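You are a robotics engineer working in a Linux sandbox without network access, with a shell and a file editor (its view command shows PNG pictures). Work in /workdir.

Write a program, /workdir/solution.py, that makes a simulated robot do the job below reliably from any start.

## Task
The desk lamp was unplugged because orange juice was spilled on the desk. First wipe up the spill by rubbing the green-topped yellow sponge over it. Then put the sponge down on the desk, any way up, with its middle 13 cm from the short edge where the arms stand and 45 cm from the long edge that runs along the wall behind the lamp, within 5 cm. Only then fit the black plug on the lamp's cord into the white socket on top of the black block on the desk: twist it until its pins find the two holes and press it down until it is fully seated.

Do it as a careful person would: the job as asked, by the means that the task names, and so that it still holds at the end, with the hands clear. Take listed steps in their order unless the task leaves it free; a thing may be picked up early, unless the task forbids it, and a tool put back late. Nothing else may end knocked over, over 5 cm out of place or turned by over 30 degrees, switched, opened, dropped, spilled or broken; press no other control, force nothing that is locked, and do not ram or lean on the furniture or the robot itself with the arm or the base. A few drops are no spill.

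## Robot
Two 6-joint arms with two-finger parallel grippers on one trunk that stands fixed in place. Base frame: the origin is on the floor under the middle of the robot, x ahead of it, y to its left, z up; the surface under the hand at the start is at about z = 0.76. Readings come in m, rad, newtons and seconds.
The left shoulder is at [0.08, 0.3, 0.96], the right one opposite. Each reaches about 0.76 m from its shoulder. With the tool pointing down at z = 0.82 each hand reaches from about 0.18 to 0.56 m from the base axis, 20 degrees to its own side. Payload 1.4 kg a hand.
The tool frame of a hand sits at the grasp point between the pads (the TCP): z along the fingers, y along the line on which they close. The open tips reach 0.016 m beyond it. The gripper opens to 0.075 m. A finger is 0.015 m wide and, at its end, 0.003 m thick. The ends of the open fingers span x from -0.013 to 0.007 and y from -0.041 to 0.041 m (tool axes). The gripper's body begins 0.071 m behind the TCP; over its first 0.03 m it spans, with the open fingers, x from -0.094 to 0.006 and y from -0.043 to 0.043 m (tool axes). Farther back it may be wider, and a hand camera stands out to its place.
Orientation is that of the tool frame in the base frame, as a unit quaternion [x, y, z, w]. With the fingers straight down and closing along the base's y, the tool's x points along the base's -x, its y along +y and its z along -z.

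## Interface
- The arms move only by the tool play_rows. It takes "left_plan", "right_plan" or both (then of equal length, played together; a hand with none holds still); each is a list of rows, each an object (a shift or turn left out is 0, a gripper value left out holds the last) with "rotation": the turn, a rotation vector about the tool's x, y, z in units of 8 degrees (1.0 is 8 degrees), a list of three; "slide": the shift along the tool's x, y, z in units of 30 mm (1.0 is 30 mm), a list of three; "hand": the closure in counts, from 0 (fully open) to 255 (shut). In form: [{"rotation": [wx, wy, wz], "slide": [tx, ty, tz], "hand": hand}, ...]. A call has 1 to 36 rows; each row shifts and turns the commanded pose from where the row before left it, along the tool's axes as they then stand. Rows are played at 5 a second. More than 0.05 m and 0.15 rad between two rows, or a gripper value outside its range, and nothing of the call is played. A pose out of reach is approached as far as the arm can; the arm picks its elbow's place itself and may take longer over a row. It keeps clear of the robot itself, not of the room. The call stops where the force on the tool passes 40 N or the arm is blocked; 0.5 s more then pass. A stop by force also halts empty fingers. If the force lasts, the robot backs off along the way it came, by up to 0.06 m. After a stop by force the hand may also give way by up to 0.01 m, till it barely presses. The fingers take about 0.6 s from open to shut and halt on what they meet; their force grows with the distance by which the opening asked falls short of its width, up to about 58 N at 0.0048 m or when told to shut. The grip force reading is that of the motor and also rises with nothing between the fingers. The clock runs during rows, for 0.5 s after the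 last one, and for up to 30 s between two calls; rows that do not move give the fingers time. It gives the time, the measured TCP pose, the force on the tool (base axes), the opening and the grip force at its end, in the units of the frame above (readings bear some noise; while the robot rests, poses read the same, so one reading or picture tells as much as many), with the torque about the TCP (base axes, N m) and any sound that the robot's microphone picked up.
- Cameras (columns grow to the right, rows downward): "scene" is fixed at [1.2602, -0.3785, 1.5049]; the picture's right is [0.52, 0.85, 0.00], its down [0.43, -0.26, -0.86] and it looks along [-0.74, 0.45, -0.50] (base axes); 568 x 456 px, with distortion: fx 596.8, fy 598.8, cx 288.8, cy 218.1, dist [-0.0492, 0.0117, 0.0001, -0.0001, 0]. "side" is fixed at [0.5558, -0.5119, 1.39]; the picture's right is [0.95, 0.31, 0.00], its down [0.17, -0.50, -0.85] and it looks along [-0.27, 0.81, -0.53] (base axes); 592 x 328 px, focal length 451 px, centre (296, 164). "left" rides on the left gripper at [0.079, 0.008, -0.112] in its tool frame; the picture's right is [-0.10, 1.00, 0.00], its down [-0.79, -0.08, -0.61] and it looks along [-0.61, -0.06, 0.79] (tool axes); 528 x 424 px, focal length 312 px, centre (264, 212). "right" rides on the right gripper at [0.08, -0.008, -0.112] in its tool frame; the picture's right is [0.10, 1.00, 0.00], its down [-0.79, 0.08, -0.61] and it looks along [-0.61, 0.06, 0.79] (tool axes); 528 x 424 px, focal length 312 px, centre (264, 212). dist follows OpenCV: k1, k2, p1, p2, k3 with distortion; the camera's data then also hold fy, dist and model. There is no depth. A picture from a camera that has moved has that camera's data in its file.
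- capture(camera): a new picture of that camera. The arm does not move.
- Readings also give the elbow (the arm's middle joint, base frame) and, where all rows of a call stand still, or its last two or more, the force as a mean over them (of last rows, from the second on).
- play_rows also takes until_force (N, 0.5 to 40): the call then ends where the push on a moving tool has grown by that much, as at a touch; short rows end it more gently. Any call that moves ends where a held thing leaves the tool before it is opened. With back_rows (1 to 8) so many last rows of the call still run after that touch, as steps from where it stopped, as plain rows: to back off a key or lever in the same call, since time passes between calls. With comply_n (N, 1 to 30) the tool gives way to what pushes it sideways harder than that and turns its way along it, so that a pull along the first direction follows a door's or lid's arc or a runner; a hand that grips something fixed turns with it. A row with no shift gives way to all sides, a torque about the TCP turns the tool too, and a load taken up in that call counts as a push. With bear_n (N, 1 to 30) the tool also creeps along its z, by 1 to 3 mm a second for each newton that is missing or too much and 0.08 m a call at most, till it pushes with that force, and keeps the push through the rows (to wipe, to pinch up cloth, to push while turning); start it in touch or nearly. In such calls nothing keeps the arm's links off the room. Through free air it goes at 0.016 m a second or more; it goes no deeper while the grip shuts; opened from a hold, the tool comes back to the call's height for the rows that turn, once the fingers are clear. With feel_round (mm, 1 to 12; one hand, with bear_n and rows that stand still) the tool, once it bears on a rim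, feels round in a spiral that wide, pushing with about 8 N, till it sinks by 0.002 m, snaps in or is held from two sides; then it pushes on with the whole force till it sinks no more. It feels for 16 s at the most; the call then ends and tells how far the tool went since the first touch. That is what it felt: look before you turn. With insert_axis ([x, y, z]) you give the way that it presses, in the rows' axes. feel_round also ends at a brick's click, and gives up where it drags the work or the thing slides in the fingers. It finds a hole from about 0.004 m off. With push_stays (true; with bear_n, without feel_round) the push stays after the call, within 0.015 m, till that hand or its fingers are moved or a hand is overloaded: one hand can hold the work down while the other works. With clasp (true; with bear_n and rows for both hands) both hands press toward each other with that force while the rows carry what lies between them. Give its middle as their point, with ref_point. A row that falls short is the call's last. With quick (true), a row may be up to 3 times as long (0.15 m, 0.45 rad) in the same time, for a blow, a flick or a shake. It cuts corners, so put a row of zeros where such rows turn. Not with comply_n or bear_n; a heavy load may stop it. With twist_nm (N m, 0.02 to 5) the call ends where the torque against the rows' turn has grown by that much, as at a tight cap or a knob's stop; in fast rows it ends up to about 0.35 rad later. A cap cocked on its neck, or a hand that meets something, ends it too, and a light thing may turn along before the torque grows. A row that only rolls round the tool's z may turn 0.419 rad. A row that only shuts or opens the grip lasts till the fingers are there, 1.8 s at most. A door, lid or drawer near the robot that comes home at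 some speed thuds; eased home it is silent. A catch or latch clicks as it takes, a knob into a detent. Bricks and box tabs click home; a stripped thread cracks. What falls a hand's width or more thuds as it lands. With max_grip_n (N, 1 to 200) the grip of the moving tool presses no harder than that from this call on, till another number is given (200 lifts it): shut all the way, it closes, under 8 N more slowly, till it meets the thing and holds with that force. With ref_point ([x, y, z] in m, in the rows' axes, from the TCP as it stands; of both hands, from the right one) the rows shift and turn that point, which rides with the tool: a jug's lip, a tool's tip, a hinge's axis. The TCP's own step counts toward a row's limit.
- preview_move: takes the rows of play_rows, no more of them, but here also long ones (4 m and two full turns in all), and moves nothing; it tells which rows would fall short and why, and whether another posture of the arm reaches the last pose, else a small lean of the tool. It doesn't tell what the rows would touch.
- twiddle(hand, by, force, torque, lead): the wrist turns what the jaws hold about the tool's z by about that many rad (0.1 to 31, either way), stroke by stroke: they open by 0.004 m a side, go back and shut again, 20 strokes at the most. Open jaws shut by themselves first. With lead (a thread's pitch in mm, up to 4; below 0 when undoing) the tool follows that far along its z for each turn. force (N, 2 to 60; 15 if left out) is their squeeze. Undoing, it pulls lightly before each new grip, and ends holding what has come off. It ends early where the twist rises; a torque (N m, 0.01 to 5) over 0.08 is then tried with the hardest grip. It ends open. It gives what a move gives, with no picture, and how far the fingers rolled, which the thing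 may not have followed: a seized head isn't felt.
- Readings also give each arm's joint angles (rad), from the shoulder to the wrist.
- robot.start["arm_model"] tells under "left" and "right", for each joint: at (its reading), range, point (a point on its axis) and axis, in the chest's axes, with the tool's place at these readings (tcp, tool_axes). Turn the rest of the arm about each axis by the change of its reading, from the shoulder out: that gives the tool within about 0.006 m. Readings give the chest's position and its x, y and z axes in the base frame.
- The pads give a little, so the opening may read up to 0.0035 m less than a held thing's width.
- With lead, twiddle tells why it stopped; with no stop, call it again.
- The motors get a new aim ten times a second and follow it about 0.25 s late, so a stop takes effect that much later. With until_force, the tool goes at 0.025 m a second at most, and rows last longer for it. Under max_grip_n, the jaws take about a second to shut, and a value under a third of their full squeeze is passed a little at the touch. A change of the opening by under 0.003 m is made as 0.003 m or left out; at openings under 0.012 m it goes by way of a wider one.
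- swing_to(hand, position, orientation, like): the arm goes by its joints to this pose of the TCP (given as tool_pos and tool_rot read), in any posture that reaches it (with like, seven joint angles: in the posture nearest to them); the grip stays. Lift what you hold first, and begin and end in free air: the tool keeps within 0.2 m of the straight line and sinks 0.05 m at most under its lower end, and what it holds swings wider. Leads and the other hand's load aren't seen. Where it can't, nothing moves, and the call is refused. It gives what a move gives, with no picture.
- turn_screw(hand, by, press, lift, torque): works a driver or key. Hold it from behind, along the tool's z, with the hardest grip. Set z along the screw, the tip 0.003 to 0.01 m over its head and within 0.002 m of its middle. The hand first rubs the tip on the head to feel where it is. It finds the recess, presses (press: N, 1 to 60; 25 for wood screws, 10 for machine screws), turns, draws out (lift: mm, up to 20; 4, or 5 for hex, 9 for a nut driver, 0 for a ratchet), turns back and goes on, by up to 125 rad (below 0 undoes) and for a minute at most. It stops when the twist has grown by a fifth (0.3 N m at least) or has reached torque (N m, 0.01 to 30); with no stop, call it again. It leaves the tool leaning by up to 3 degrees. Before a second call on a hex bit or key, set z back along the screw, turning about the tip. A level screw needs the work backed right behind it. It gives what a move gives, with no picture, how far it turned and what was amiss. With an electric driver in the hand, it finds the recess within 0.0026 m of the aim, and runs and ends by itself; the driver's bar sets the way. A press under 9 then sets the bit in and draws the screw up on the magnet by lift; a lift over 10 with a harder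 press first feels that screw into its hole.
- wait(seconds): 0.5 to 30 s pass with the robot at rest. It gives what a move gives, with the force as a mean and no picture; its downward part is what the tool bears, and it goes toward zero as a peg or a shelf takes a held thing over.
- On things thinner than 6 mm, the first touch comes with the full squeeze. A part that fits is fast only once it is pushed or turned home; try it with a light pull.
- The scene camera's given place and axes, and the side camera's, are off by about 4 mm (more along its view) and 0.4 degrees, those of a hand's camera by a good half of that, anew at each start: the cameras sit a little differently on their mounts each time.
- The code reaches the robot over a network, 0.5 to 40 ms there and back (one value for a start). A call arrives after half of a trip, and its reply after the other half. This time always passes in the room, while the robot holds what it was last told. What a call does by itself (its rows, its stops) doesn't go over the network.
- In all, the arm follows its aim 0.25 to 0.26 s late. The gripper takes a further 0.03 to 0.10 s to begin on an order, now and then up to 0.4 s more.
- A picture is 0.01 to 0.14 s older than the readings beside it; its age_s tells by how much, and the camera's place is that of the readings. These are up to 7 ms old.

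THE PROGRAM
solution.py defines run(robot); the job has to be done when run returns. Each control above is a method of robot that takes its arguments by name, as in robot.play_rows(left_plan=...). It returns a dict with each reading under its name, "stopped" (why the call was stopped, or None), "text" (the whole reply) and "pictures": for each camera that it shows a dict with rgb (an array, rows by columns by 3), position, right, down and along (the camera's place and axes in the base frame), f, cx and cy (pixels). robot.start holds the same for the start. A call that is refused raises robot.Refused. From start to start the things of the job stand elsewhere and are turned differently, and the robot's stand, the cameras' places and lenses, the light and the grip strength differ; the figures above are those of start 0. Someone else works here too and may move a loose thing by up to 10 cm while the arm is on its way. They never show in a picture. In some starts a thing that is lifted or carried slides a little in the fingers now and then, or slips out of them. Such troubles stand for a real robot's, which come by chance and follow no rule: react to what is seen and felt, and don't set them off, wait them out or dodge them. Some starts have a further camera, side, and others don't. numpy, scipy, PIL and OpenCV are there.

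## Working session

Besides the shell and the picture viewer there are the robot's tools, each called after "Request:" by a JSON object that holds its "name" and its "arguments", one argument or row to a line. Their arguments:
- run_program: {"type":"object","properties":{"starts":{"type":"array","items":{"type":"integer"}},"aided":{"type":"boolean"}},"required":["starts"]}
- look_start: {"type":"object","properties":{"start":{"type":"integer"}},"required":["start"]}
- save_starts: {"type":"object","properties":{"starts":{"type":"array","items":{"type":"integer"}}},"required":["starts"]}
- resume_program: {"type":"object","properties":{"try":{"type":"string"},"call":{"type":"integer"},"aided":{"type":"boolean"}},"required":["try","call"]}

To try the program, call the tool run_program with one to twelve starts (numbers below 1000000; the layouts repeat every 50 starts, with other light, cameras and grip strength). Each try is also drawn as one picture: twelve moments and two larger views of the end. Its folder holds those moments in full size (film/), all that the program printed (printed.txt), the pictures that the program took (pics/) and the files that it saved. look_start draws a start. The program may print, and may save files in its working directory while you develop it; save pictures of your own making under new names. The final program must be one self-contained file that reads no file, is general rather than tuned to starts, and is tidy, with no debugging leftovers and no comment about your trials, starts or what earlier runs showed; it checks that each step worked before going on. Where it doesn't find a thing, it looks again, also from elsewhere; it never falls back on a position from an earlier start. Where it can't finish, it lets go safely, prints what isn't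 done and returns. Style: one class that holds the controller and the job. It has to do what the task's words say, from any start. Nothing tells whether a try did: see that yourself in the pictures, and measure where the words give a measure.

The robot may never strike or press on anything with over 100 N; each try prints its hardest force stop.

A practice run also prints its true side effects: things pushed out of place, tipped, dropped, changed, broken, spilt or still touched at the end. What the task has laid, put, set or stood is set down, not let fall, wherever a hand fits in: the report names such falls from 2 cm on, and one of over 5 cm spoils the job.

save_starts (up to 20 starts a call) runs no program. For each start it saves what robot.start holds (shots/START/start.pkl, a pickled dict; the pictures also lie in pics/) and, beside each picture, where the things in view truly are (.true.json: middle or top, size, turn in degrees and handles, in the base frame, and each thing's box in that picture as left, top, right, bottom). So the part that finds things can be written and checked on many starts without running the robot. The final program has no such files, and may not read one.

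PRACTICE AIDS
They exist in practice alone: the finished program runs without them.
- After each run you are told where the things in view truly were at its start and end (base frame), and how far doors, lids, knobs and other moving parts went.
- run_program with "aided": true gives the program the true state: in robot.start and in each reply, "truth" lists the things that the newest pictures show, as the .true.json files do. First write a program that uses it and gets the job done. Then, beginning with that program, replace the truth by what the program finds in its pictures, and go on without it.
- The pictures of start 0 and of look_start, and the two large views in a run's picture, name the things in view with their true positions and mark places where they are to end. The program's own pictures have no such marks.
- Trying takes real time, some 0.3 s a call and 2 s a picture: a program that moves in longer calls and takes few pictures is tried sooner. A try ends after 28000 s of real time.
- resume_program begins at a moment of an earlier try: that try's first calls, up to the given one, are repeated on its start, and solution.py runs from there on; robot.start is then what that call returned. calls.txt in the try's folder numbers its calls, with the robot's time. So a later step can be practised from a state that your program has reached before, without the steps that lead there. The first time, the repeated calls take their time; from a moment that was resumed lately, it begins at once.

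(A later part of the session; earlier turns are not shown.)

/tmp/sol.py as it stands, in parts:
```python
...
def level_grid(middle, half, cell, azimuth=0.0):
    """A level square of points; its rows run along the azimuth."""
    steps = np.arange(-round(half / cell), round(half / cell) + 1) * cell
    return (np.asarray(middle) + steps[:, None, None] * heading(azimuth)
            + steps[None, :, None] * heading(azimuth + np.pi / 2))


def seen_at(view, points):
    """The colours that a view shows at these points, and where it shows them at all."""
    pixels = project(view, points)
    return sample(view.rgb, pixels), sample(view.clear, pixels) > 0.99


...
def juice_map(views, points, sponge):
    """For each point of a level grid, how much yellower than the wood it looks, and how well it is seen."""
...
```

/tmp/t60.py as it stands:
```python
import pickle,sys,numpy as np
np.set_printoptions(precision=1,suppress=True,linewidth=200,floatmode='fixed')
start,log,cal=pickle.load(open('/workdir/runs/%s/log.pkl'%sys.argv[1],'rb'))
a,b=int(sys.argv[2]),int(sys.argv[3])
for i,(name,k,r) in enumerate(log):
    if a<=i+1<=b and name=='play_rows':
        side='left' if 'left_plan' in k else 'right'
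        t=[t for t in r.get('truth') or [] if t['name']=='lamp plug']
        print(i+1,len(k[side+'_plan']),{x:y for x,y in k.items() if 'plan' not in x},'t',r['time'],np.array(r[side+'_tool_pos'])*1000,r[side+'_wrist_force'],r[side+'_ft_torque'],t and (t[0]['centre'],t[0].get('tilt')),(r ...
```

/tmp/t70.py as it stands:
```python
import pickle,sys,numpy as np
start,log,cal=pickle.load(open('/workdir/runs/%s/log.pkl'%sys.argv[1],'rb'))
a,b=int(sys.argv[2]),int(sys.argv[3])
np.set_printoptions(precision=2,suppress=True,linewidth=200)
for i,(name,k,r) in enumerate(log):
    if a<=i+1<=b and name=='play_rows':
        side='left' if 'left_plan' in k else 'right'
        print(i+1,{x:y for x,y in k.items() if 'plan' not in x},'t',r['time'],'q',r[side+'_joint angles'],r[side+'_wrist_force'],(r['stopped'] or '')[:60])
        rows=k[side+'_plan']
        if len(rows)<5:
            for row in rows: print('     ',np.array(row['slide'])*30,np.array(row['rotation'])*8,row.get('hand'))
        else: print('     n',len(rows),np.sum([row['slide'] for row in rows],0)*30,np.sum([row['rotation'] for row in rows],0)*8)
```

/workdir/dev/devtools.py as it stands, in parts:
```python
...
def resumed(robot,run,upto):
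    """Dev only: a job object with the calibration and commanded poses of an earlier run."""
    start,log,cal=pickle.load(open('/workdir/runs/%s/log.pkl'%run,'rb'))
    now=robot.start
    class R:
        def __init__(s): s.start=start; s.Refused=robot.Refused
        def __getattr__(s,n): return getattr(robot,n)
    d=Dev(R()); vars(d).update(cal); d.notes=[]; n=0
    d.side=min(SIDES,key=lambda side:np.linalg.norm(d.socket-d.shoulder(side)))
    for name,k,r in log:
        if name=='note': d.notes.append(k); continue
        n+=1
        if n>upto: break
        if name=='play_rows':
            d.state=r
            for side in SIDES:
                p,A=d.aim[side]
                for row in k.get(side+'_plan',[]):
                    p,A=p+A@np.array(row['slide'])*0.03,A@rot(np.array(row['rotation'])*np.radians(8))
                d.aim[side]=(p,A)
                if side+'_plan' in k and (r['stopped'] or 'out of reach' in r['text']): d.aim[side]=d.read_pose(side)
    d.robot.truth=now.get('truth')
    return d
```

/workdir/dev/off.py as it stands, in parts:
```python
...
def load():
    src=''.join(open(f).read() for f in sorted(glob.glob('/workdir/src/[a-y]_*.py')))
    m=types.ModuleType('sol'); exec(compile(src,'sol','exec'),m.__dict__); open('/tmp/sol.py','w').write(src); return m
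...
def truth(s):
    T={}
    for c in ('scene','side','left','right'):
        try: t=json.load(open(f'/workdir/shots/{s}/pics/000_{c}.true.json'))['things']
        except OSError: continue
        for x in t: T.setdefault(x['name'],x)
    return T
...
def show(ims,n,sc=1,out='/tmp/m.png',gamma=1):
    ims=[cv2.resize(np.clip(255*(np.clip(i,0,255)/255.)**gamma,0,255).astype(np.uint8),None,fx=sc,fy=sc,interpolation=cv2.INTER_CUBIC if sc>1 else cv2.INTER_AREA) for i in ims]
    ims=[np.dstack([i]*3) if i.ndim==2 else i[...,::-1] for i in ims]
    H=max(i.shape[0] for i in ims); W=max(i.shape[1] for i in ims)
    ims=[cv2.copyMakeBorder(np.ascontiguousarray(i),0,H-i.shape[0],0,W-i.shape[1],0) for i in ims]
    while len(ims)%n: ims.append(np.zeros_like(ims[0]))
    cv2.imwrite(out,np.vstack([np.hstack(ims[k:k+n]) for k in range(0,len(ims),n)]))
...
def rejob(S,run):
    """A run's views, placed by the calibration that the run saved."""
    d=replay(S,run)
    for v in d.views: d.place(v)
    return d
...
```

View /tmp/m.png

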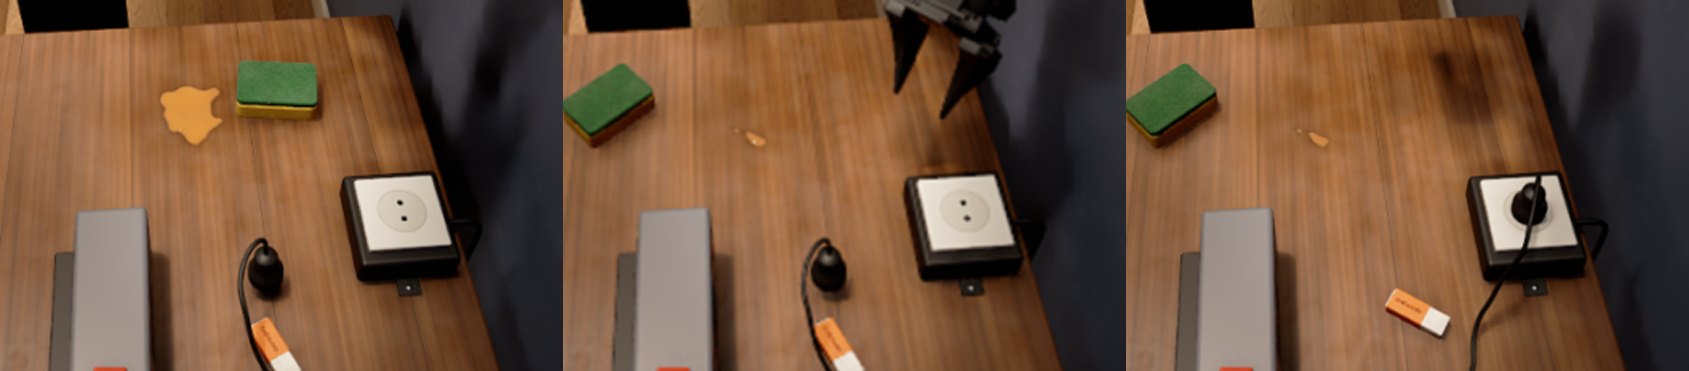

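```bash
cd /workdir && cat > dev/spill.py <<'E'
import cv2,glob,sys,numpy as np
# spill.py GLOB : the place of the spill, first and last film frame
ims=[]
for r in sorted(sum([glob.glob('/workdir/runs/%s'%g) for g in sys.argv[1:]],[])):
    F=sorted(glob.glob(r+'/film/*'))
    if len(F)<12: continue
    a,b=cv2.imread(F[0]).astype(np.float32),cv2.imread(F[-1]).astype(np.float32)
    m=((a[...,2]>150)&(a[...,1]/(a[...,2]+1)>0.55)&(a[...,1]/(a[...,2]+1)<0.76)&(a[...,0]/(a[...,2]+1)<0.42)&(a[...,2]-b[...,2]>15)&(b[...,2]>70)).astype(np.uint8)
    s=cv2.GaussianBlur(m.astype(np.float32),(0,0),9)-cv2.GaussianBlur(m.astype(np.float32),(0,0),22)
    y,x=np.unravel_index(s.argmax(),s.shape)
    c=lambda i:cv2.resize(cv2.getRectSubPix(i,(70,56),(float(x),float(y))),None,fx=1.9,fy=1.9,interpolation=cv2.INTER_CUBIC)
    im=np.clip(np.hstack([c(a),c(b)]),0,255).astype(np.uint8); cv2.putText(im,r.split('/')[-1].replace('_start',' '),(2,12),0,0.42,(255,255,255),1); ims.append(im)
while len(ims)%6: ims.append(ims[0]*0)
cv2.imwrite('/tmp/m.png',np.vstack([np.hstack(ims[k:k+6]) for k in range(0,len(ims),6)]))
E
python3 dev/spill.py '04[01456]_*'
```

```text
(no output)
```

View /tmp/m.png

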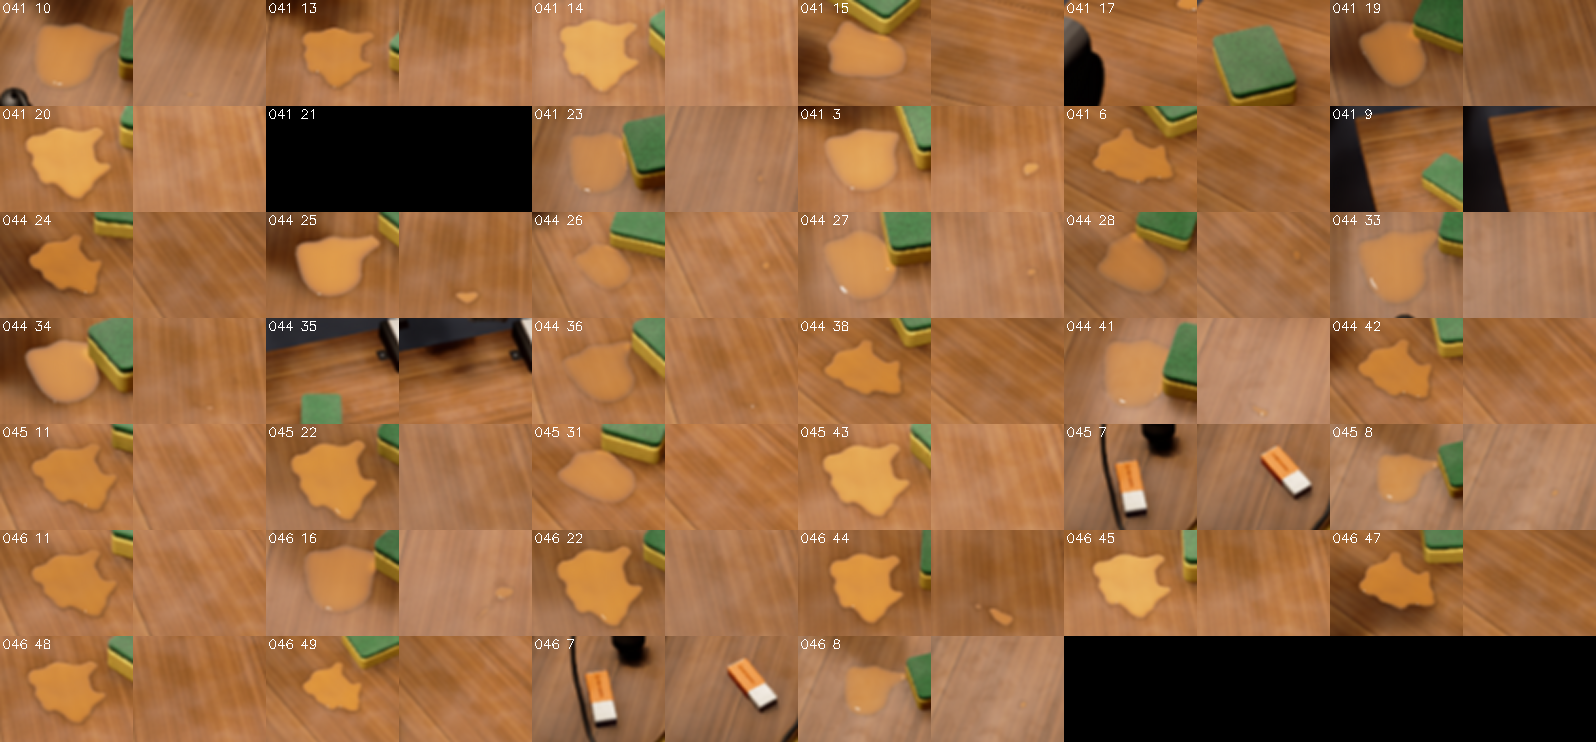

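```bash
cd /workdir && cat > dev/moved.py <<'E'
import pickle,glob,sys,numpy as np
# moved.py GLOB : other things that the truth shows moving
for f in sorted(sum([glob.glob('/workdir/runs/%s/log.pkl'%g) for g in sys.argv[1:]],[])):
    start,log,cal=pickle.load(open(f,'rb')); first={}; last={}; ev=[]
    az=cal['desk_azimuth']; c,s=np.cos(az),np.sin(az); rel=lambda p:(np.array([[c,s],[-s,c]])@(np.array(p[:2])-cal['socket'][:2])*1000).round().astype(int).tolist()
    plug=None; p0=None
    for i,(n,k,r) in enumerate(log):
        for t in r.get('truth') or []:
            nm=t['name']
            if nm=='lamp plug': plug=rel(t['centre'])+[round(1000*(t['centre'][2]-0.76))]; p0=p0 or plug
        for t in r.get('truth') or []:
            nm=t['name']
            if nm in('sponge','lamp plug','lamp cord','coin') or 'centre' not in t or sum(u['name']==nm for u in r['truth'])>1: continue
            st=np.r_[np.array(t['centre'])*1000,t.get('yaw') or 0]; first.setdefault(nm,st); last.setdefault(nm,st)
            if abs(st-last[nm]).max()>3 and abs(st-first[nm])[:2].max()<150: ev.append('%s@%d %.0fmm %.0fdeg plug%s'%(nm,i+1,np.linalg.norm((st-first[nm])[:3]),st[3]-first[nm][3],plug)); last[nm]=st
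    if ev: print(f.split('/')[-2],'plug0',p0,'|','; '.join(ev[:3]+ev[3:][-1:]))
E
python3 dev/moved.py '03[5-9]_*' '04*'
```

```text
037_start1 plug0 [30, -126, 29] | note checker@173 4mm 0deg plug[-108, -85, 18]; note checker switch@173 4mm 0deg plug[-108, -85, 18]; note checker@175 10mm -1deg plug[-101, -61, 18]; note checker switch@175 11mm 0deg plug[-101, -61, 18]
038_start7 plug0 [48, -141, 29] | eraser@113 20mm 20deg plug[-73, -157, 32]
040_start18 plug0 [-59, -141, 18] | note checker@105 5mm -1deg plug[-59, -141, 18]; note checker switch@105 5mm 0deg plug[-59, -141, 18]
041_start13 plug0 [96, -211, 29] | eraser@122 37mm 19deg plug[-74, -134, 48]; eraser@126 46mm 21deg plug[-74, -134, 58]
045_start7 plug0 [48, -140, 29] | eraser@108 30mm 25deg plug[-67, -140, 43]
046_start44 plug0 [58, -145, 29] | eraser@114 34mm 24deg plug[-62, -124, 59]; eraser@118 41mm 29deg plug[-65, -124, 63]
046_start7 plug0 [48, -141, 29] | eraser@109 25mm 23deg plug[-68, -140, 44]
```

```bash
cd /workdir && python3 dev/rep.py 046 8 | grep -v reach | sed -n 10,30p | cut -c1-150; python3 /tmp/t60.py 046_start8 160 172 | cut -c1-330; grep -l "left the tool" runs/*/trace.txt
```

```text
109 plug [793.2 198.7 778.3] tilt 3 pins 74 match 0.89 sure 0.24 n5 ([0.791, 0.194, 0.789], -101.0, 1)
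109 shift -1.38 [737.8 210.6 779.0] tilt 0
109 take True 65 merit -0.32/c0.4
123 took p [784.4 200.8 811.1] az -1 lean 68 F [-8.8, 0.9, 2.1] w 0.0244 ([0.793, 0.192, 0.79], -102.0, 3)
128 inspect [0.6 -0.6 1.3] [-5.6 0.4 4.8] 0.72
129 attitude -12.96 tilt 0
129 attitude -12.96 tilt 0
129 shift -0.57 [734.5 216.5 779.9] tilt 25
135 laid p [732.7 208.9 812.0] az -15 lean 56 F [-3.5, 1.7, 1.3] w 0.0244 ([0.738, 0.211, 0.79], -116.0, 25)
154 plug [746.6 215.3 775.7] tilt 68 pins 117 match 0.73 sure 0.59 n4 ([0.745, 0.201, 0.781], -66.0, 70)
154 take True 82 merit 0.70/c0.0
166 took p [740.0 190.4 790.8] az -72 lean 46 F [-8.5, 3.0, 1.5] w 0.0249 ([0.746, 0.202, 0.781], -66.0, 70)
171 inspect [-0.5 -1.1 1.7] [-0.0 -0.6 -2.7] 0.72
172 attitude 0.70 tilt 0
172 attitude 0.70 tilt 0
174 ! stopped in row 9 (left hand): the held thing left the tool; the comman []
188 gap None p [695.6 341.4 885.0] az -7 lean 61 F [-0.4, -1.6, 2.0] w 0.0745 ([0.798, 0.332, 0.823], 135.0, 90)
209 plug [790.2 329.0 823.1] tilt 89 pins 137 match 0.61 sure 0.24 n5 ([0.798, 0.332, 0.823], 135.0, 90)
209 shift -6.46 [698.5 461.1 777.6] tilt 55

161 4 {} t 187.5 [725.3 189.2 812.0] [-8.7, 2.2, 1.8] [-0.04, -0.06, 0.02] ([0.745, 0.201, 0.781], 70) 
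162 5 {} t 189.1 [726.9 188.5 811.3] [-8.6, 1.7, 1.2] [-0.02, -0.07, 0.0] ([0.745, 0.201, 0.78], 71) 
164 5 {} t 190.7 [739.6 186.0 791.3] [-11.4, 3.2, 1.2] [-0.05, -0.03, -0.01] ([0.745, 0.201, 0.78], 71) 
166 2 {'max_grip_n': 200} t 191.9 [739.7 186.2 791.5] [-8.5, 3.0, 1.5] [-0.06, -0.09, -0.03] ([0.746, 0.202, 0.781], 70) 
168 2 {} t 192.9 [732.7 189.0 797.2] [-8.0, 1.5, -1.5] [-0.1, -0.08, -0.02] ([0.738, 0.204, 0.785], 72) 
169 11 {} t 195.7 [717.4 200.5 823.5] [16.3, -3.1, -2.4] [0.07, 0.07, -0.04] ([0.712, 0.2, 0.801], 35) 
170 1 {} t 196.5 [717.4 200.7 823.4] [8.7, -1.5, -1.4] [0.05, 0.03, -0.03] ([0.712, 0.2, 0.802], 35) 
runs/026_start5/trace.txt
runs/035_start39/trace.txt
runs/037_start1/trace.txt
runs/037_start32/trace.txt
runs/037_start39/trace.txt
runs/038_start22/trace.txt
runs/040_start31/trace.txt
runs/044_start42/trace.txt
runs/045_start31/trace.txt
runs/046_start22/trace.txt
runs/046_start8/trace.txt
```

```bash
cd /workdir && python3 /tmp/t60.py 046_start8 173 177 | cut -c1-330; for r in 044_start42 045_start31 046_start22 040_start31 038_start22 037_start39 037_start32 037_start1; do echo == $r; grep -B2 -A1 "left the tool" runs/$r/trace.txt | cut -c1-150|head -4; done; python3 /tmp/t70.py 046_start8 173 174
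```

```text
173 2 {} t 198.0 [710.7 201.6 848.5] [-10.2, 1.5, -2.1] [-0.06, -0.11, 0.01] ([0.705, 0.201, 0.827], 37) 
174 9 {} t 201.1 [777.7 326.2 886.8] [2.0, -1.1, -0.8] [0.0, 0.02, 0.01] ([0.799, 0.332, 0.823], 92) stopped in row 9 (left hand): the held thing left the tool; the commanded pose is now the measured one
175 2 {'quick': False} t 202.0 [776.6 326.3 883.7] [3.3, 0.1, 0.0] [0.02, -0.01, 0.04] ([0.798, 0.332, 0.823], 90) 
176 3 {} t 203.4 [776.2 326.4 882.9] [-1.2, -0.9, 0.6] [-0.03, -0.05, 0.01] ([0.798, 0.332, 0.823], 90) 
177 3 {} t 204.5 [753.9 311.3 885.1] [3.3, 0.8, -0.4] [-0.01, -0.01, -0.07] ([0.798, 0.332, 0.823], 90) 
== 044_start42
105 take True 50 merit 0.99
118 took p [560.2 176.2 815.9] az 49 lean 51 F [-1.4, -0.7, 1.1] w 0.0242 ([0.574, 0.188, 0.79], 79.0, 2)
121   ! stopped in row 9 (left hand): the held thing left the tool; the comman []
121 LOST p [528.6 220.5 837.0] az 7 lean 15 F [1.4, -0.2, 0.3] w 0.0037 ([0.527, 0.23, 0.791], 33.0, 20)
== 045_start31
135 take False -40 merit 1.00
147 took p [621.8 158.4 782.5] az -60 lean 51 F [-2.3, 1.1, 1.0] w 0.0348 ([0.624, 0.158, 0.778], -150.0, 91)
150   ! stopped in row 2 (left hand): the held thing left the tool; the comman []
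150 laid p [616.6 164.8 811.9] az -64 lean 45 F [0.3, 1.4, -0.7] w 0.0 ([0.623, 0.158, 0.778], -149.0, 90)
== 046_start22
269 take False 70 merit 0.54/c0.0
285 took p [634.8 216.4 790.3] az -108 lean 43 F [-5.2, 1.5, 3.6] w 0.0349 ([0.642, 0.221, 0.778], -27.0, 105)
288   ! stopped in row 1 (left hand): the held thing left the tool; the comman []
288 laid p [630.5 218.6 812.9] az -107 lean 44 F [4.6, -2.0, 0.6] w 0.0 ([0.646, 0.222, 0.778], -19.0, 90)
== 040_start31
211 attitude 0.98 tilt 0
211 attitude 0.98 tilt 0
213   ! stopped in row 8 (left hand): the held thing left the tool; the comman []
227 gap None p [642.9 290.8 876.5] az -12 lean 60 F [0.8, -0.2, 2.1] w 0.0749 ([0.635, 0.256, 0.781], 143.0, 56)
== 038_start22
111 take True 63 merit 1.00
124 took p [694.7  97.3 813.7] az 25 lean 65 F [-0.2, -0.4, 0.8] w 0.0246 ([0.704, 0.107, 0.79], 89.0, 1)
127   ! stopped in row 6 (left hand): the held thing left the tool; the comman []
131 laid p [567.0 181.3 890.2] az -6 lean 60 F [-0.2, 1.1, -3.5] w 0.0421 ([0.632, 0.161, 0.778], 31.0, 90)
== 037_start39
178 inspect [-4.2 -0.8  0.4] [-10.1   6.1  -0.5] 0.57
187 sight off [ 0.1  0.1 10.2] slip 0 track [-0.8  0.2  0.8] p [529.3 367.1 844.2] az 87 lean 54 F [1.2, -0.7, 1.3] w 0.0356 ([0.531, 0.381, 0.845], 6
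190   ! stopped in row 14 (left hand): the held thing left the tool; the comma []
193 sight off [  0.7  -4.3 -13.7] slip 0 track 0 p [529.7 363.5 820.7] az 89 lean 53 F [1.2, -0.2, 2.9] w 0.0349 ([0.531, 0.382, 0.829], 0.0, 4)
== 037_start32
 90 take False 100 merit 1.00
103 took p [589.0 167.0 781.4] az -44 lean 47 F [-3.8, 1.3, 1.5] w 0.035 ([0.602, 0.16, 0.781], -124.0, 55)
106   ! stopped in row 4 (left hand): the held thing left the tool; the comman []
110 laid p [535.5 245.2 893.1] az -54 lean 44 F [6.4, 0.0, -1.7] w 0.0515 ([0.588, 0.173, 0.778], -152.0, 89)
== 037_start1
 97 take True 50 merit 1.00
112 took p [543.0 245.9 816.4] az -23 lean 53 F [-3.7, -0.1, 1.2] w 0.0239 ([0.557, 0.25, 0.789], -29.0, 9)
115   ! stopped in row 9 (left hand): the held thing left the tool; the comman []
115 LOST p [469.0 246.9 840.1] az -8 lean 1 F [2.0, 0.4, 0.2] w 0.0029 ([0.477, 0.25, 0.791], 4.0, 17)
173 {} t 198.0 q [0.145, 1.154, 0.0, 0.745, 0.424, 1.553, 0.021] [-10.2, 1.5, -2.1] 
      [-10.05  -0.77 -11.31] [-0.05  0.73  0.32] None
      [ -9.91  -0.7  -11.44] [-0.05  0.73  0.32] None
174 {} t 201.1 q [0.115, 1.309, 0.0, 0.777, -0.368, 2.313, 0.136] [2.0, -1.1, -0.8] stopped in row 9 (left hand): the held thing left the tool; 
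     n 9 [-42.57 109.75  70.97] [-42.01 -34.26 -18.92]
```

```bash
cd /workdir && python3 - <<'E'
import sys; sys.path.insert(0,'/workdir/dev')
from off import *
from collections import defaultdict
G=defaultdict(list)
for s in range(50):
    T=truth(s); k=T['desk socket']; p=T['lamp plug']; az=np.radians(k['yaw']); c,n=np.cos(az),np.sin(az)
    rel=np.array([[c,n],[-n,c]])@(np.array(p['centre'][:2])-k['centre'][:2])
    sh=np.array([0.08,0.3 if s!=7 else -0.3]); d=np.array(k['centre'][:2])-sh
    G[(round(float(np.linalg.norm(d)),2),round(k['yaw']-np.degrees(np.arctan2(d[1],d[0]))),k['yaw'])].append('%d%s(%d,%d)'%(s,'L%d'%p['tilt'] if p.get('tilt',0)>30 else '',*(rel*100).round()))
for k in sorted(G): print(k,' '.join(G[k]))
E
python3 dev/rep.py 045 31 | grep -v reach | sed -n 10,18p | cut -c1-160; python3 /tmp/t60.py 045_start31 108 122 | cut -c1-170
```

```text
(0.46, -10, 0.0) 1(3,-13) 6(-5,-8) 19(1,-20) 24(-7,-8) 25(5,-13) 34(-3,-21) 36L63(-4,-12) 38(-1,-15) 39L90(-6,-12) 44(5,-15) 46L90(-8,-10) 47L90(-6,-20) 48(-5,-11)
(0.5, -3, 0.0) 5(2,-15) 29L49(2,-22) 40L75(-6,-24)
(0.51, -9, 0.0) 0(3,-20) 2(-10,-8) 3(-3,-15) 10(-8,-22) 13(10,-20) 15(2,-20) 17(-6,-20) 21(7,-21) 35(-8,-19) 42(-1,-19) 45(-10,-4) 49(-3,-18)
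(0.55, -3, 0.0) 37L85(-8,-14)
(0.56, -8, 0.0) 9(-11,-4) 12L105(-1,-17) 14(-7,-7) 18L90(-5,-14) 23(4,-19) 26(-5,-11) 27(-4,-10) 32L55(-3,-22) 33(-9,-20) 41L63(-7,-12)
(0.6, -3, 0.0) 20(-9,0)
(0.65, -7, 0.0) 30(-3,-12)
(0.65, 2, 0.0) 4(-4,-20) 11(1,-15) 16L66(-3,-17) 22(-3,-17) 28(-9,-11) 31L90(-11,-13) 43L90(-9,-11)
(0.7, -2, 0.0) 8(1,-14)
(0.72, -55, -45.0) 7(5,-13)
 91 plug [623.7 135.6 776.8] tilt 89 pins 24 match 0.85 sure 0.97 n3 ([0.618, 0.147, 0.778], -157.0, 90)
 91 take True 55 merit 0.46
106 took p [610.4 164.4 787.7] az -246 lean 49 F [-4.3, 1.8, 5.3] w 0.0234 ([0.628, 0.149, 0.778], -154.0, 91)
111 inspect [-1.2 -0.9 4.1] [-1.3 -1.0 8.3] 0.81
112 attitude -0.23 tilt 12
118 laid p [607.6 145.9 814.0] az 18 lean 55 F [-2.2, 1.0, 2.3] w 0.0232 ([0.621, 0.154, 0.79], 148.0, 4)
121 regrip False expect 18 p [602.7 149.4 807.7] az 18 lean 54 F [-2.7, 1.4, 2.3] w 0.0 ([0.618, 0.16, 0.778], -151.0, 96)
135 plug [628.7 147.2 776.7] tilt 89 pins 30 match 0.87 sure 0.51 n3 ([0.622, 0.157, 0.778], -151.0, 90)
135 shift 0.48 [597.1 204.5 779.0] tilt 0
108 3 {} t 122.6 [604.7 166.7 802.8] [6.4, 0.0, -4.2] [-0.05, 0.09, -0.03] ([0.621, 0.15, 0.791], 90) 
109 18 {} t 126.7 [668.0 153.8 829.4] [-15.4, 4.3, -0.4] [-0.08, -0.11, 0.05] ([0.674, 0.154, 0.802], 16) 
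110 1 {} t 127.4 [668.1 153.6 829.7] [-9.5, 3.2, -0.7] [-0.03, -0.05, -0.01] ([0.674, 0.154, 0.802], 16) 
113 6 {} t 129.5 [604.3 151.7 814.9] [8.1, -3.0, -1.9] [0.03, 0.12, -0.13] ([0.617, 0.16, 0.789], 4) 
114 1 {} t 130.2 [604.2 151.8 814.6] [4.7, -1.3, -1.1] [0.03, 0.09, -0.06] ([0.617, 0.16, 0.789], 4) 
115 4 {} t 131.5 [605.0 149.9 814.2] [-0.6, 0.9, 2.4] [0.0, 0.05, -0.06] ([0.618, 0.158, 0.79], 4) 
116 5 {} t 133.0 [604.4 148.6 814.9] [-2.8, 2.3, 1.6] [0.01, 0.07, -0.04] ([0.617, 0.157, 0.79], 4) 
117 5 {} t 134.6 [606.1 146.4 816.9] [-0.9, 1.0, 1.8] [-0.02, 0.09, -0.02] ([0.619, 0.155, 0.793], 4) 
118 3 {} t 135.7 [607.9 146.2 813.7] [-2.2, 1.0, 2.3] [-0.01, 0.04, 0.02] ([0.621, 0.154, 0.79], 4) 
119 2 {'quick': False} t 136.6 [608.4 147.3 813.4] [1.2, -1.5, 3.0] [0.0, 0.15, -0.04] ([0.621, 0.154, 0.79], 4) 
120 1 {} t 137.8 [602.9 149.3 807.4] [-3.6, 2.1, 1.8] [-0.05, -0.1, -0.02] ([0.623, 0.154, 0.787], 24) 
121 2 {} t 138.9 [603.0 149.7 807.4] [-2.7, 1.4, 2.3] [0.05, -0.03, -0.02] ([0.618, 0.16, 0.778], 96) 
122 2 {'quick': False} t 139.8 [603.2 151.0 807.4] [2.4, -3.0, 2.0] [0.04, 0.03, 0.05] ([0.618, 0.16, 0.778], 96) 
```

```bash
cd /workdir && cat src/n_look.py | sed -n 1,112p; cat > /tmp/t82.py <<'E'
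import sys; sys.path.insert(0,'/workdir/dev')
from off import *
import re
S=load(); ims=[]
for run in sys.argv[1:]:
    d=rejob(S,run); J=[l for l in open(f'/workdir/runs/{run}/trace.txt') if ' juice ' in l]
    c=np.array(re.search(r'\[(.*)\]',J[0])[1].split(),float)/1000; at=int(J[-1].split()[0])
    V=[v for v in d.views if v.call<=at][-2:]; pts=S.level_grid(c,0.13,0.002,d.desk_azimuth); fine=S.level_grid(c,0.07,0.0008,d.desk_azimuth)
    t,_=S.juice_map(V,pts,None); t=cv2.resize(t[30:-30,30:-30],fine.shape[:2])
    ims+=[S.seen_at(v,fine)[0] for v in V]+[np.dstack([t/0.1*255]*3)]; cv2.putText(ims[-1],run[-2:]+' %.3f'%t.max(),(2,12),0,0.45,(255,255,0),1)
show(ims,9)
E
python3 /tmp/t82.py 046_start44 044_start25 041_start3 046_start16 044_start26 044_start27 044_start28 041_start23 044_start41 046_start45 046_start48 046_start49
```

```text
    # ------------------------------------------------- looking and calibrating

    def place(self, view):
        """Put a hand camera's view where the calibration says that it was."""
        view.tool = p, axes = self.displaced(*view.read, view.joints, self.joint_error)
        shift, turn = self.mount[self.side]
        view.p = p + axes @ (shift + self.camera_error[:3])
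        view.axes = axes @ rot(self.camera_error[3:]) @ turn

    def look(self):
        view = make_view(self.robot.capture(camera=self.side)["pictures"][self.side], self.gains[self.side])
        shift, turn = self.mount[self.side]
        axes = view.axes @ turn.T
        view.read, view.joints = (view.p - axes @ shift, axes), self.read_joints()
        view.opening, view.marks = self.opening(), None
        self.place(view)
        mask_hand(view, view.tool, view.opening, 4)
        self.views.append(view)
        return view

    def look_from(self, target, swing, lean, height):
        """Picture a place, as nearly as the arm can from the side and slant that are asked."""
        options = product((1.0, 0.75, 0.5, 0.25, 0.0), np.arange(0, 60, 5))
        for share, extra in sorted(options, key=lambda option: option[1] + 40 * (1 - option[0])):
            axes = leaning(self.radial(target) + np.radians(swing * share), np.radians(min(lean + extra, 60)))
            gaze, camera = axes @ GAZE, axes @ self.mount[self.side][0]
            p = target - gaze * (target[2] - height - camera[2]) / gaze[2] - camera
            if self.margin(p, axes) > 0.15 and self.wall_room(p, axes) > 0.005:
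                break
        else:
            return None
        self.travel(p, axes, opening=FULL_OPENING)
        self.rest(1)
        return self.look()

    def wall_room(self, p, axes):
        """How far the wrist stays from the wall."""
        if self.socket is None:
            return np.ones(np.shape(p)[:-1])
        return WALL_BEHIND_SOCKET - WRIST_RADIUS - (p - axes @ WRIST_TO_TCP - self.socket) @ heading(self.desk_azimuth + np.pi / 2)

    def mark_socket(self, view, guess, span):
        view.marks = socket_marks(view, guess, span)
        return view.marks is not None

    def fingertips(self):
        """The tips of the open fingers, with the pixels at which most views show them."""
        (shift, turn), first = self.mount[self.side], self.first_views[self.side]
        camera, tips = Record(**{**vars(first), "p": shift, "axes": turn}), []
        wide = [first] + [view for view in self.views if view.opening > FULL_OPENING - 0.001]
        for tip in FINGERTIPS:
            found = [find_fingertip(view, project(camera, tip)) for view in wide[:20]]
            found = np.reshape([pixel for pixel in found if pixel is not None], (-1, 2))
            if len(found) >= 2 and np.median(abs(found - np.median(found, 0))) < 1:
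                tips.append((tip, np.median(found, 0)))
        return tips

    def calibrate(self):
        """Fit the joints' and the camera's errors to all views of the socket and of the fingertips."""
        marked = [view for view in self.views if view.marks]
        spread = np.r_[np.radians([1, 1, 1, 3, 3, 3]), [0.003] * 3, np.radians([0.3] * 3)]
        tips = self.fingertips()

        def misfit(x):
            self.joint_error, self.camera_error = np.split(x[:12] * spread, 2)
            parts = [x[:12], x[15:]]
            for view, play in zip(marked, x[15:].reshape(-1, 3)):
                self.place(view)
                parts.append(socket_misfit(view, view.marks, np.r_[x[12:14], SOCKET_Z] + 0.001 * play, x[14]))
            p, axes = marked[0].tool
            parts += [(project(marked[0], p + axes @ tip) - pixel) / 0.5 for tip, pixel in tips]
            return np.concatenate(parts)

        start = np.r_[np.r_[self.joint_error, self.camera_error] / spread, self.socket[:2], self.desk_azimuth,
                      np.zeros(3 * len(marked))]
        scale = np.r_[np.ones(12), 0.003, 0.003, 0.02, np.ones(3 * len(marked))]
        fit = least_squares(misfit, start, x_scale=scale, loss="soft_l1", f_scale=2.0, max_nfev=25)
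        misfit(fit.x)
        self.socket, self.desk_azimuth = np.r_[fit.x[12:14], SOCKET_Z], fit.x[14]
        for view in self.views:
            self.place(view)
        return fit

    def find_socket(self, candidates):
        """Look at the likely places until one shows the socket, then at that from several sides."""
        for guess, swing in product(candidates, (0, 30)):
            view = self.look_from(guess, swing, 15, 0.94)
            if view and self.mark_socket(view, guess, 0.06):
                break
        else:
            raise GiveUp("the socket was not found")
        holes = on_plane(view, view.marks.holes, SOCKET_Z)
        self.socket = holes.mean(0)
        self.desk_azimuth = self.radial(guess) + wrap(azimuth_of(holes[1] - holes[0]) - self.radial(guess), np.pi)
        self.calibrate()
        for swing, lean in ((-35, 30), (0, 45), (55, 40), (25, 15)):
            view = self.look_from(self.socket, swing, lean, 0.91)
            if view and self.mark_socket(view, self.socket, 0.03):
                self.calibrate()
        if sum(view.marks is not None for view in self.views) < 2:
            raise GiveUp("the socket could not be measured")

    def choose_arm(self, socket):
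        """Take the arm that is nearer to the socket, and draw the other one back."""
        nearer, idle = sorted(SIDES, key=lambda side: np.linalg.norm(socket - self.shoulder(side)))
        self.side = idle
        self.park()
        self.side = nearer

    def park(self):
        self.travel(self.shoulder() + [0.23, 0.0, 0.03], leaning(0.0, 0.0), SAFE_Z + 0.05)
```

View /tmp/m.png

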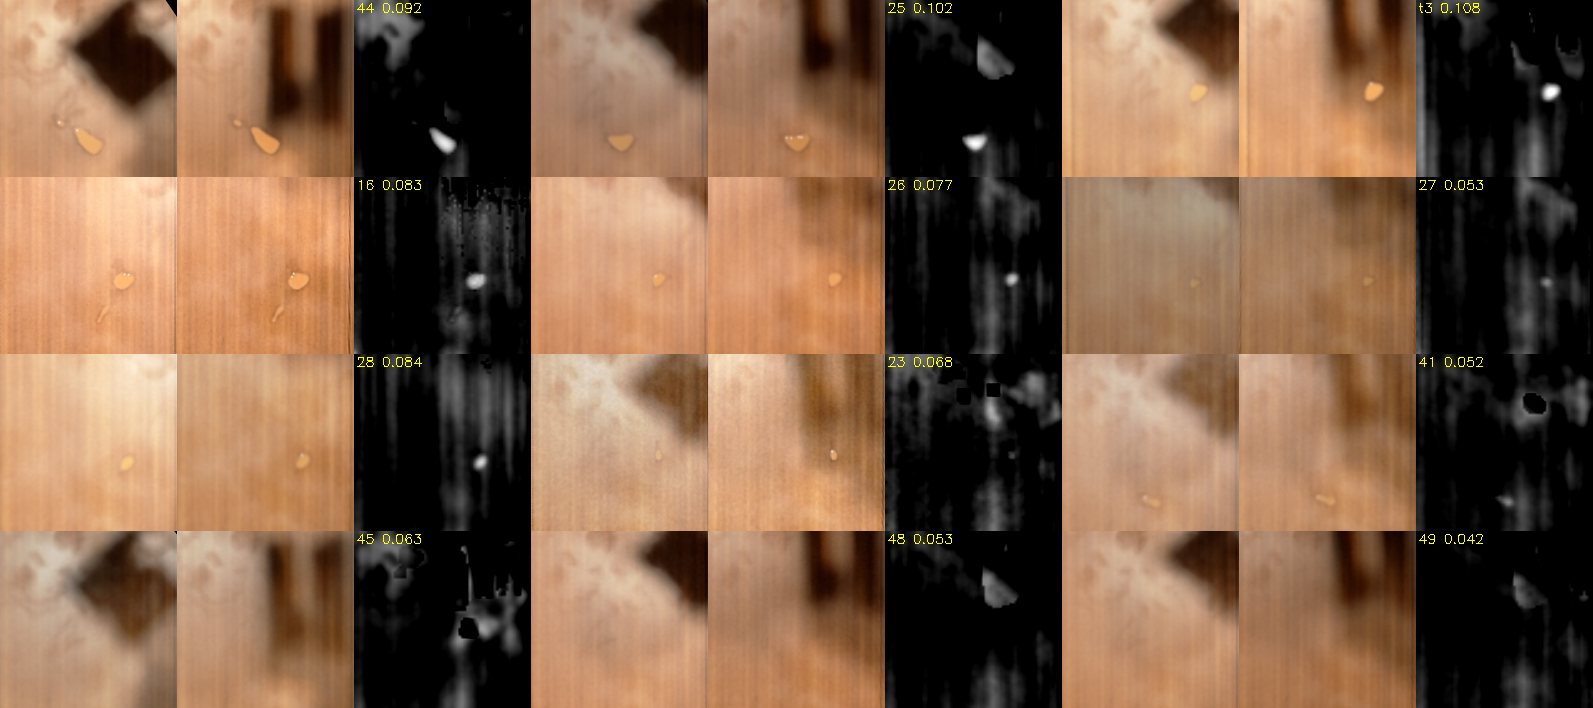

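```bash
cd /workdir && ls && wc -l src/*.py && cat dev/build.sh && cat dev/full.py
```

```text
__pycache__
dev
pics
runs
shots
solution.py
src
start0
   105 src/a_head.py
   156 src/b_view.py
   151 src/c_socket.py
   110 src/d_desk.py
   329 src/e_plug.py
   262 src/m_arm.py
   112 src/n_look.py
    74 src/o_room.py
   149 src/p_sponge.py
   116 src/q_plan.py
   160 src/r_plug.py
   157 src/s_fit.py
    36 src/t_job.py
  1917 total
#!/bin/bash
cd /workdir; cat src/[a-y]_*.py dev/devtools.py dev/$1.py > solution.py; python3 -m py_compile solution.py
class Full(Dev):
    def find_plug(s):
        p=super().find_plug(); t=s.thing('lamp plug'); a=p.axes
        s.say('plug',p.face*1000,'tilt %.0f pins %.0f match %.2f sure %.2f n%d'%(np.degrees(np.arccos(min(a[2,2],1))),np.degrees(azimuth_of(a[:,0]))%180,p.match,p.sure,len(p.faces)),t and (t['centre'],t.get('yaw'),t.get('tilt'))); return p
    def plan_shift(s,*a):
        r=super().plan_shift(*a); s.say('shift %.2f'%r[0],r[2].face*1000,'tilt %.0f'%np.degrees(np.arccos(min(r[2].axes[2,2],1)))); return r
    def take_plug(s,plug,g):
        s.say('take',g.neck,'%.0f'%np.degrees(g.lean),'merit %.2f/c%.1f'%(s.pick_merit(plug,pick(g,np.newaxis))[0],cord_trouble(plug,pick(g,np.newaxis))[0])); s.note(plug=vars(plug),grasp=vars(g))
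        h=super().take_plug(plug,g); s.show('took' if h else 'MISSED'); 
        if h: s.note(hold=vars(h))
        return h
    def inspect_plug(s,hold):
        h=super().inspect_plug(hold)
        if h: s.say('inspect',(h.face-hold.face)*1000,np.degrees(rotvec(hold.axes.T@h.axes)),'%.2f'%h.match); s.note(hold={k:v for k,v in vars(h).items() if k!='view'})
        else: s.show('LOST')
        return h
    def sight(s,hold):
        r=super().sight(hold); s.show('sight off %s slip %d track %s'%((tips_of(s.plug)-s.socket)*1000,r[0] is not hold,(r[1]-s.socket)*1000 if r[1] is not s.socket else 0)); return r
    def bear(s,point,force,*a,**k):
        r=super().bear(point,force,*a,**k)
        if -force[2]>11: s.say('  press %.0f'%-force[2],s.state[s.side+'_wrist_force'])
        return r
    def set_plug_down(s,*a): r=super().set_plug_down(*a); s.show('laid'); return r
    def regrip(s,hold,stand,g):
        r=super().regrip(hold,stand,g); s.show('regrip %s expect %.0f'%(bool(r),np.degrees(azimuth_of(stand.axes[:,0]))%180))
        if r: s.note(hold=vars(r))
        return r
    def socket_attitude(s,g):
        r=super().socket_attitude(g); s.say('attitude %.2f tilt %.0f'%(r[0],np.degrees(np.arccos(min(r[1][2,2],1))))); return r
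    def plug_in_socket(s):
        p=super().plug_in_socket(); s.show('gap %s'%(p and '%.1f match %.2f'%(p.gap*1000,p.match))); return p
    def find_sponge(s,g):
        v=super().find_sponge(g); t=s.thing('sponge'); s.say('sponge',s.sponge.middle*1000,'%.0f'%np.degrees(s.sponge.yaw),t and (t['centre'],t.get('yaw'),t.get('tilt'))); return v
    def take_sponge(s,e):
        h=super().take_sponge(e); s.show('took sponge','sponge'); return h
    def wipe(s,*a):
        r=super().wipe(*a); s.show('wiped %s'%r,'sponge'); return r
    def put_sponge_down(s,h): super().put_sponge_down(h); s.show('put goal %s'%(s.sponge_goal()*1000),'sponge')
    def look_for_juice(s,*a):
        j=super().look_for_juice(*a); s.say('juice %.1f cm2'%(len(j)*0.04),j.mean(0)*1000 if len(j) else ''); return j
    def clean_up(s):
        if not SKIP_WIPE: super().clean_up()
SKIP_WIPE=False
def run(robot):
    d=Full(robot)
    try: d.run()
    finally: d.save()
```

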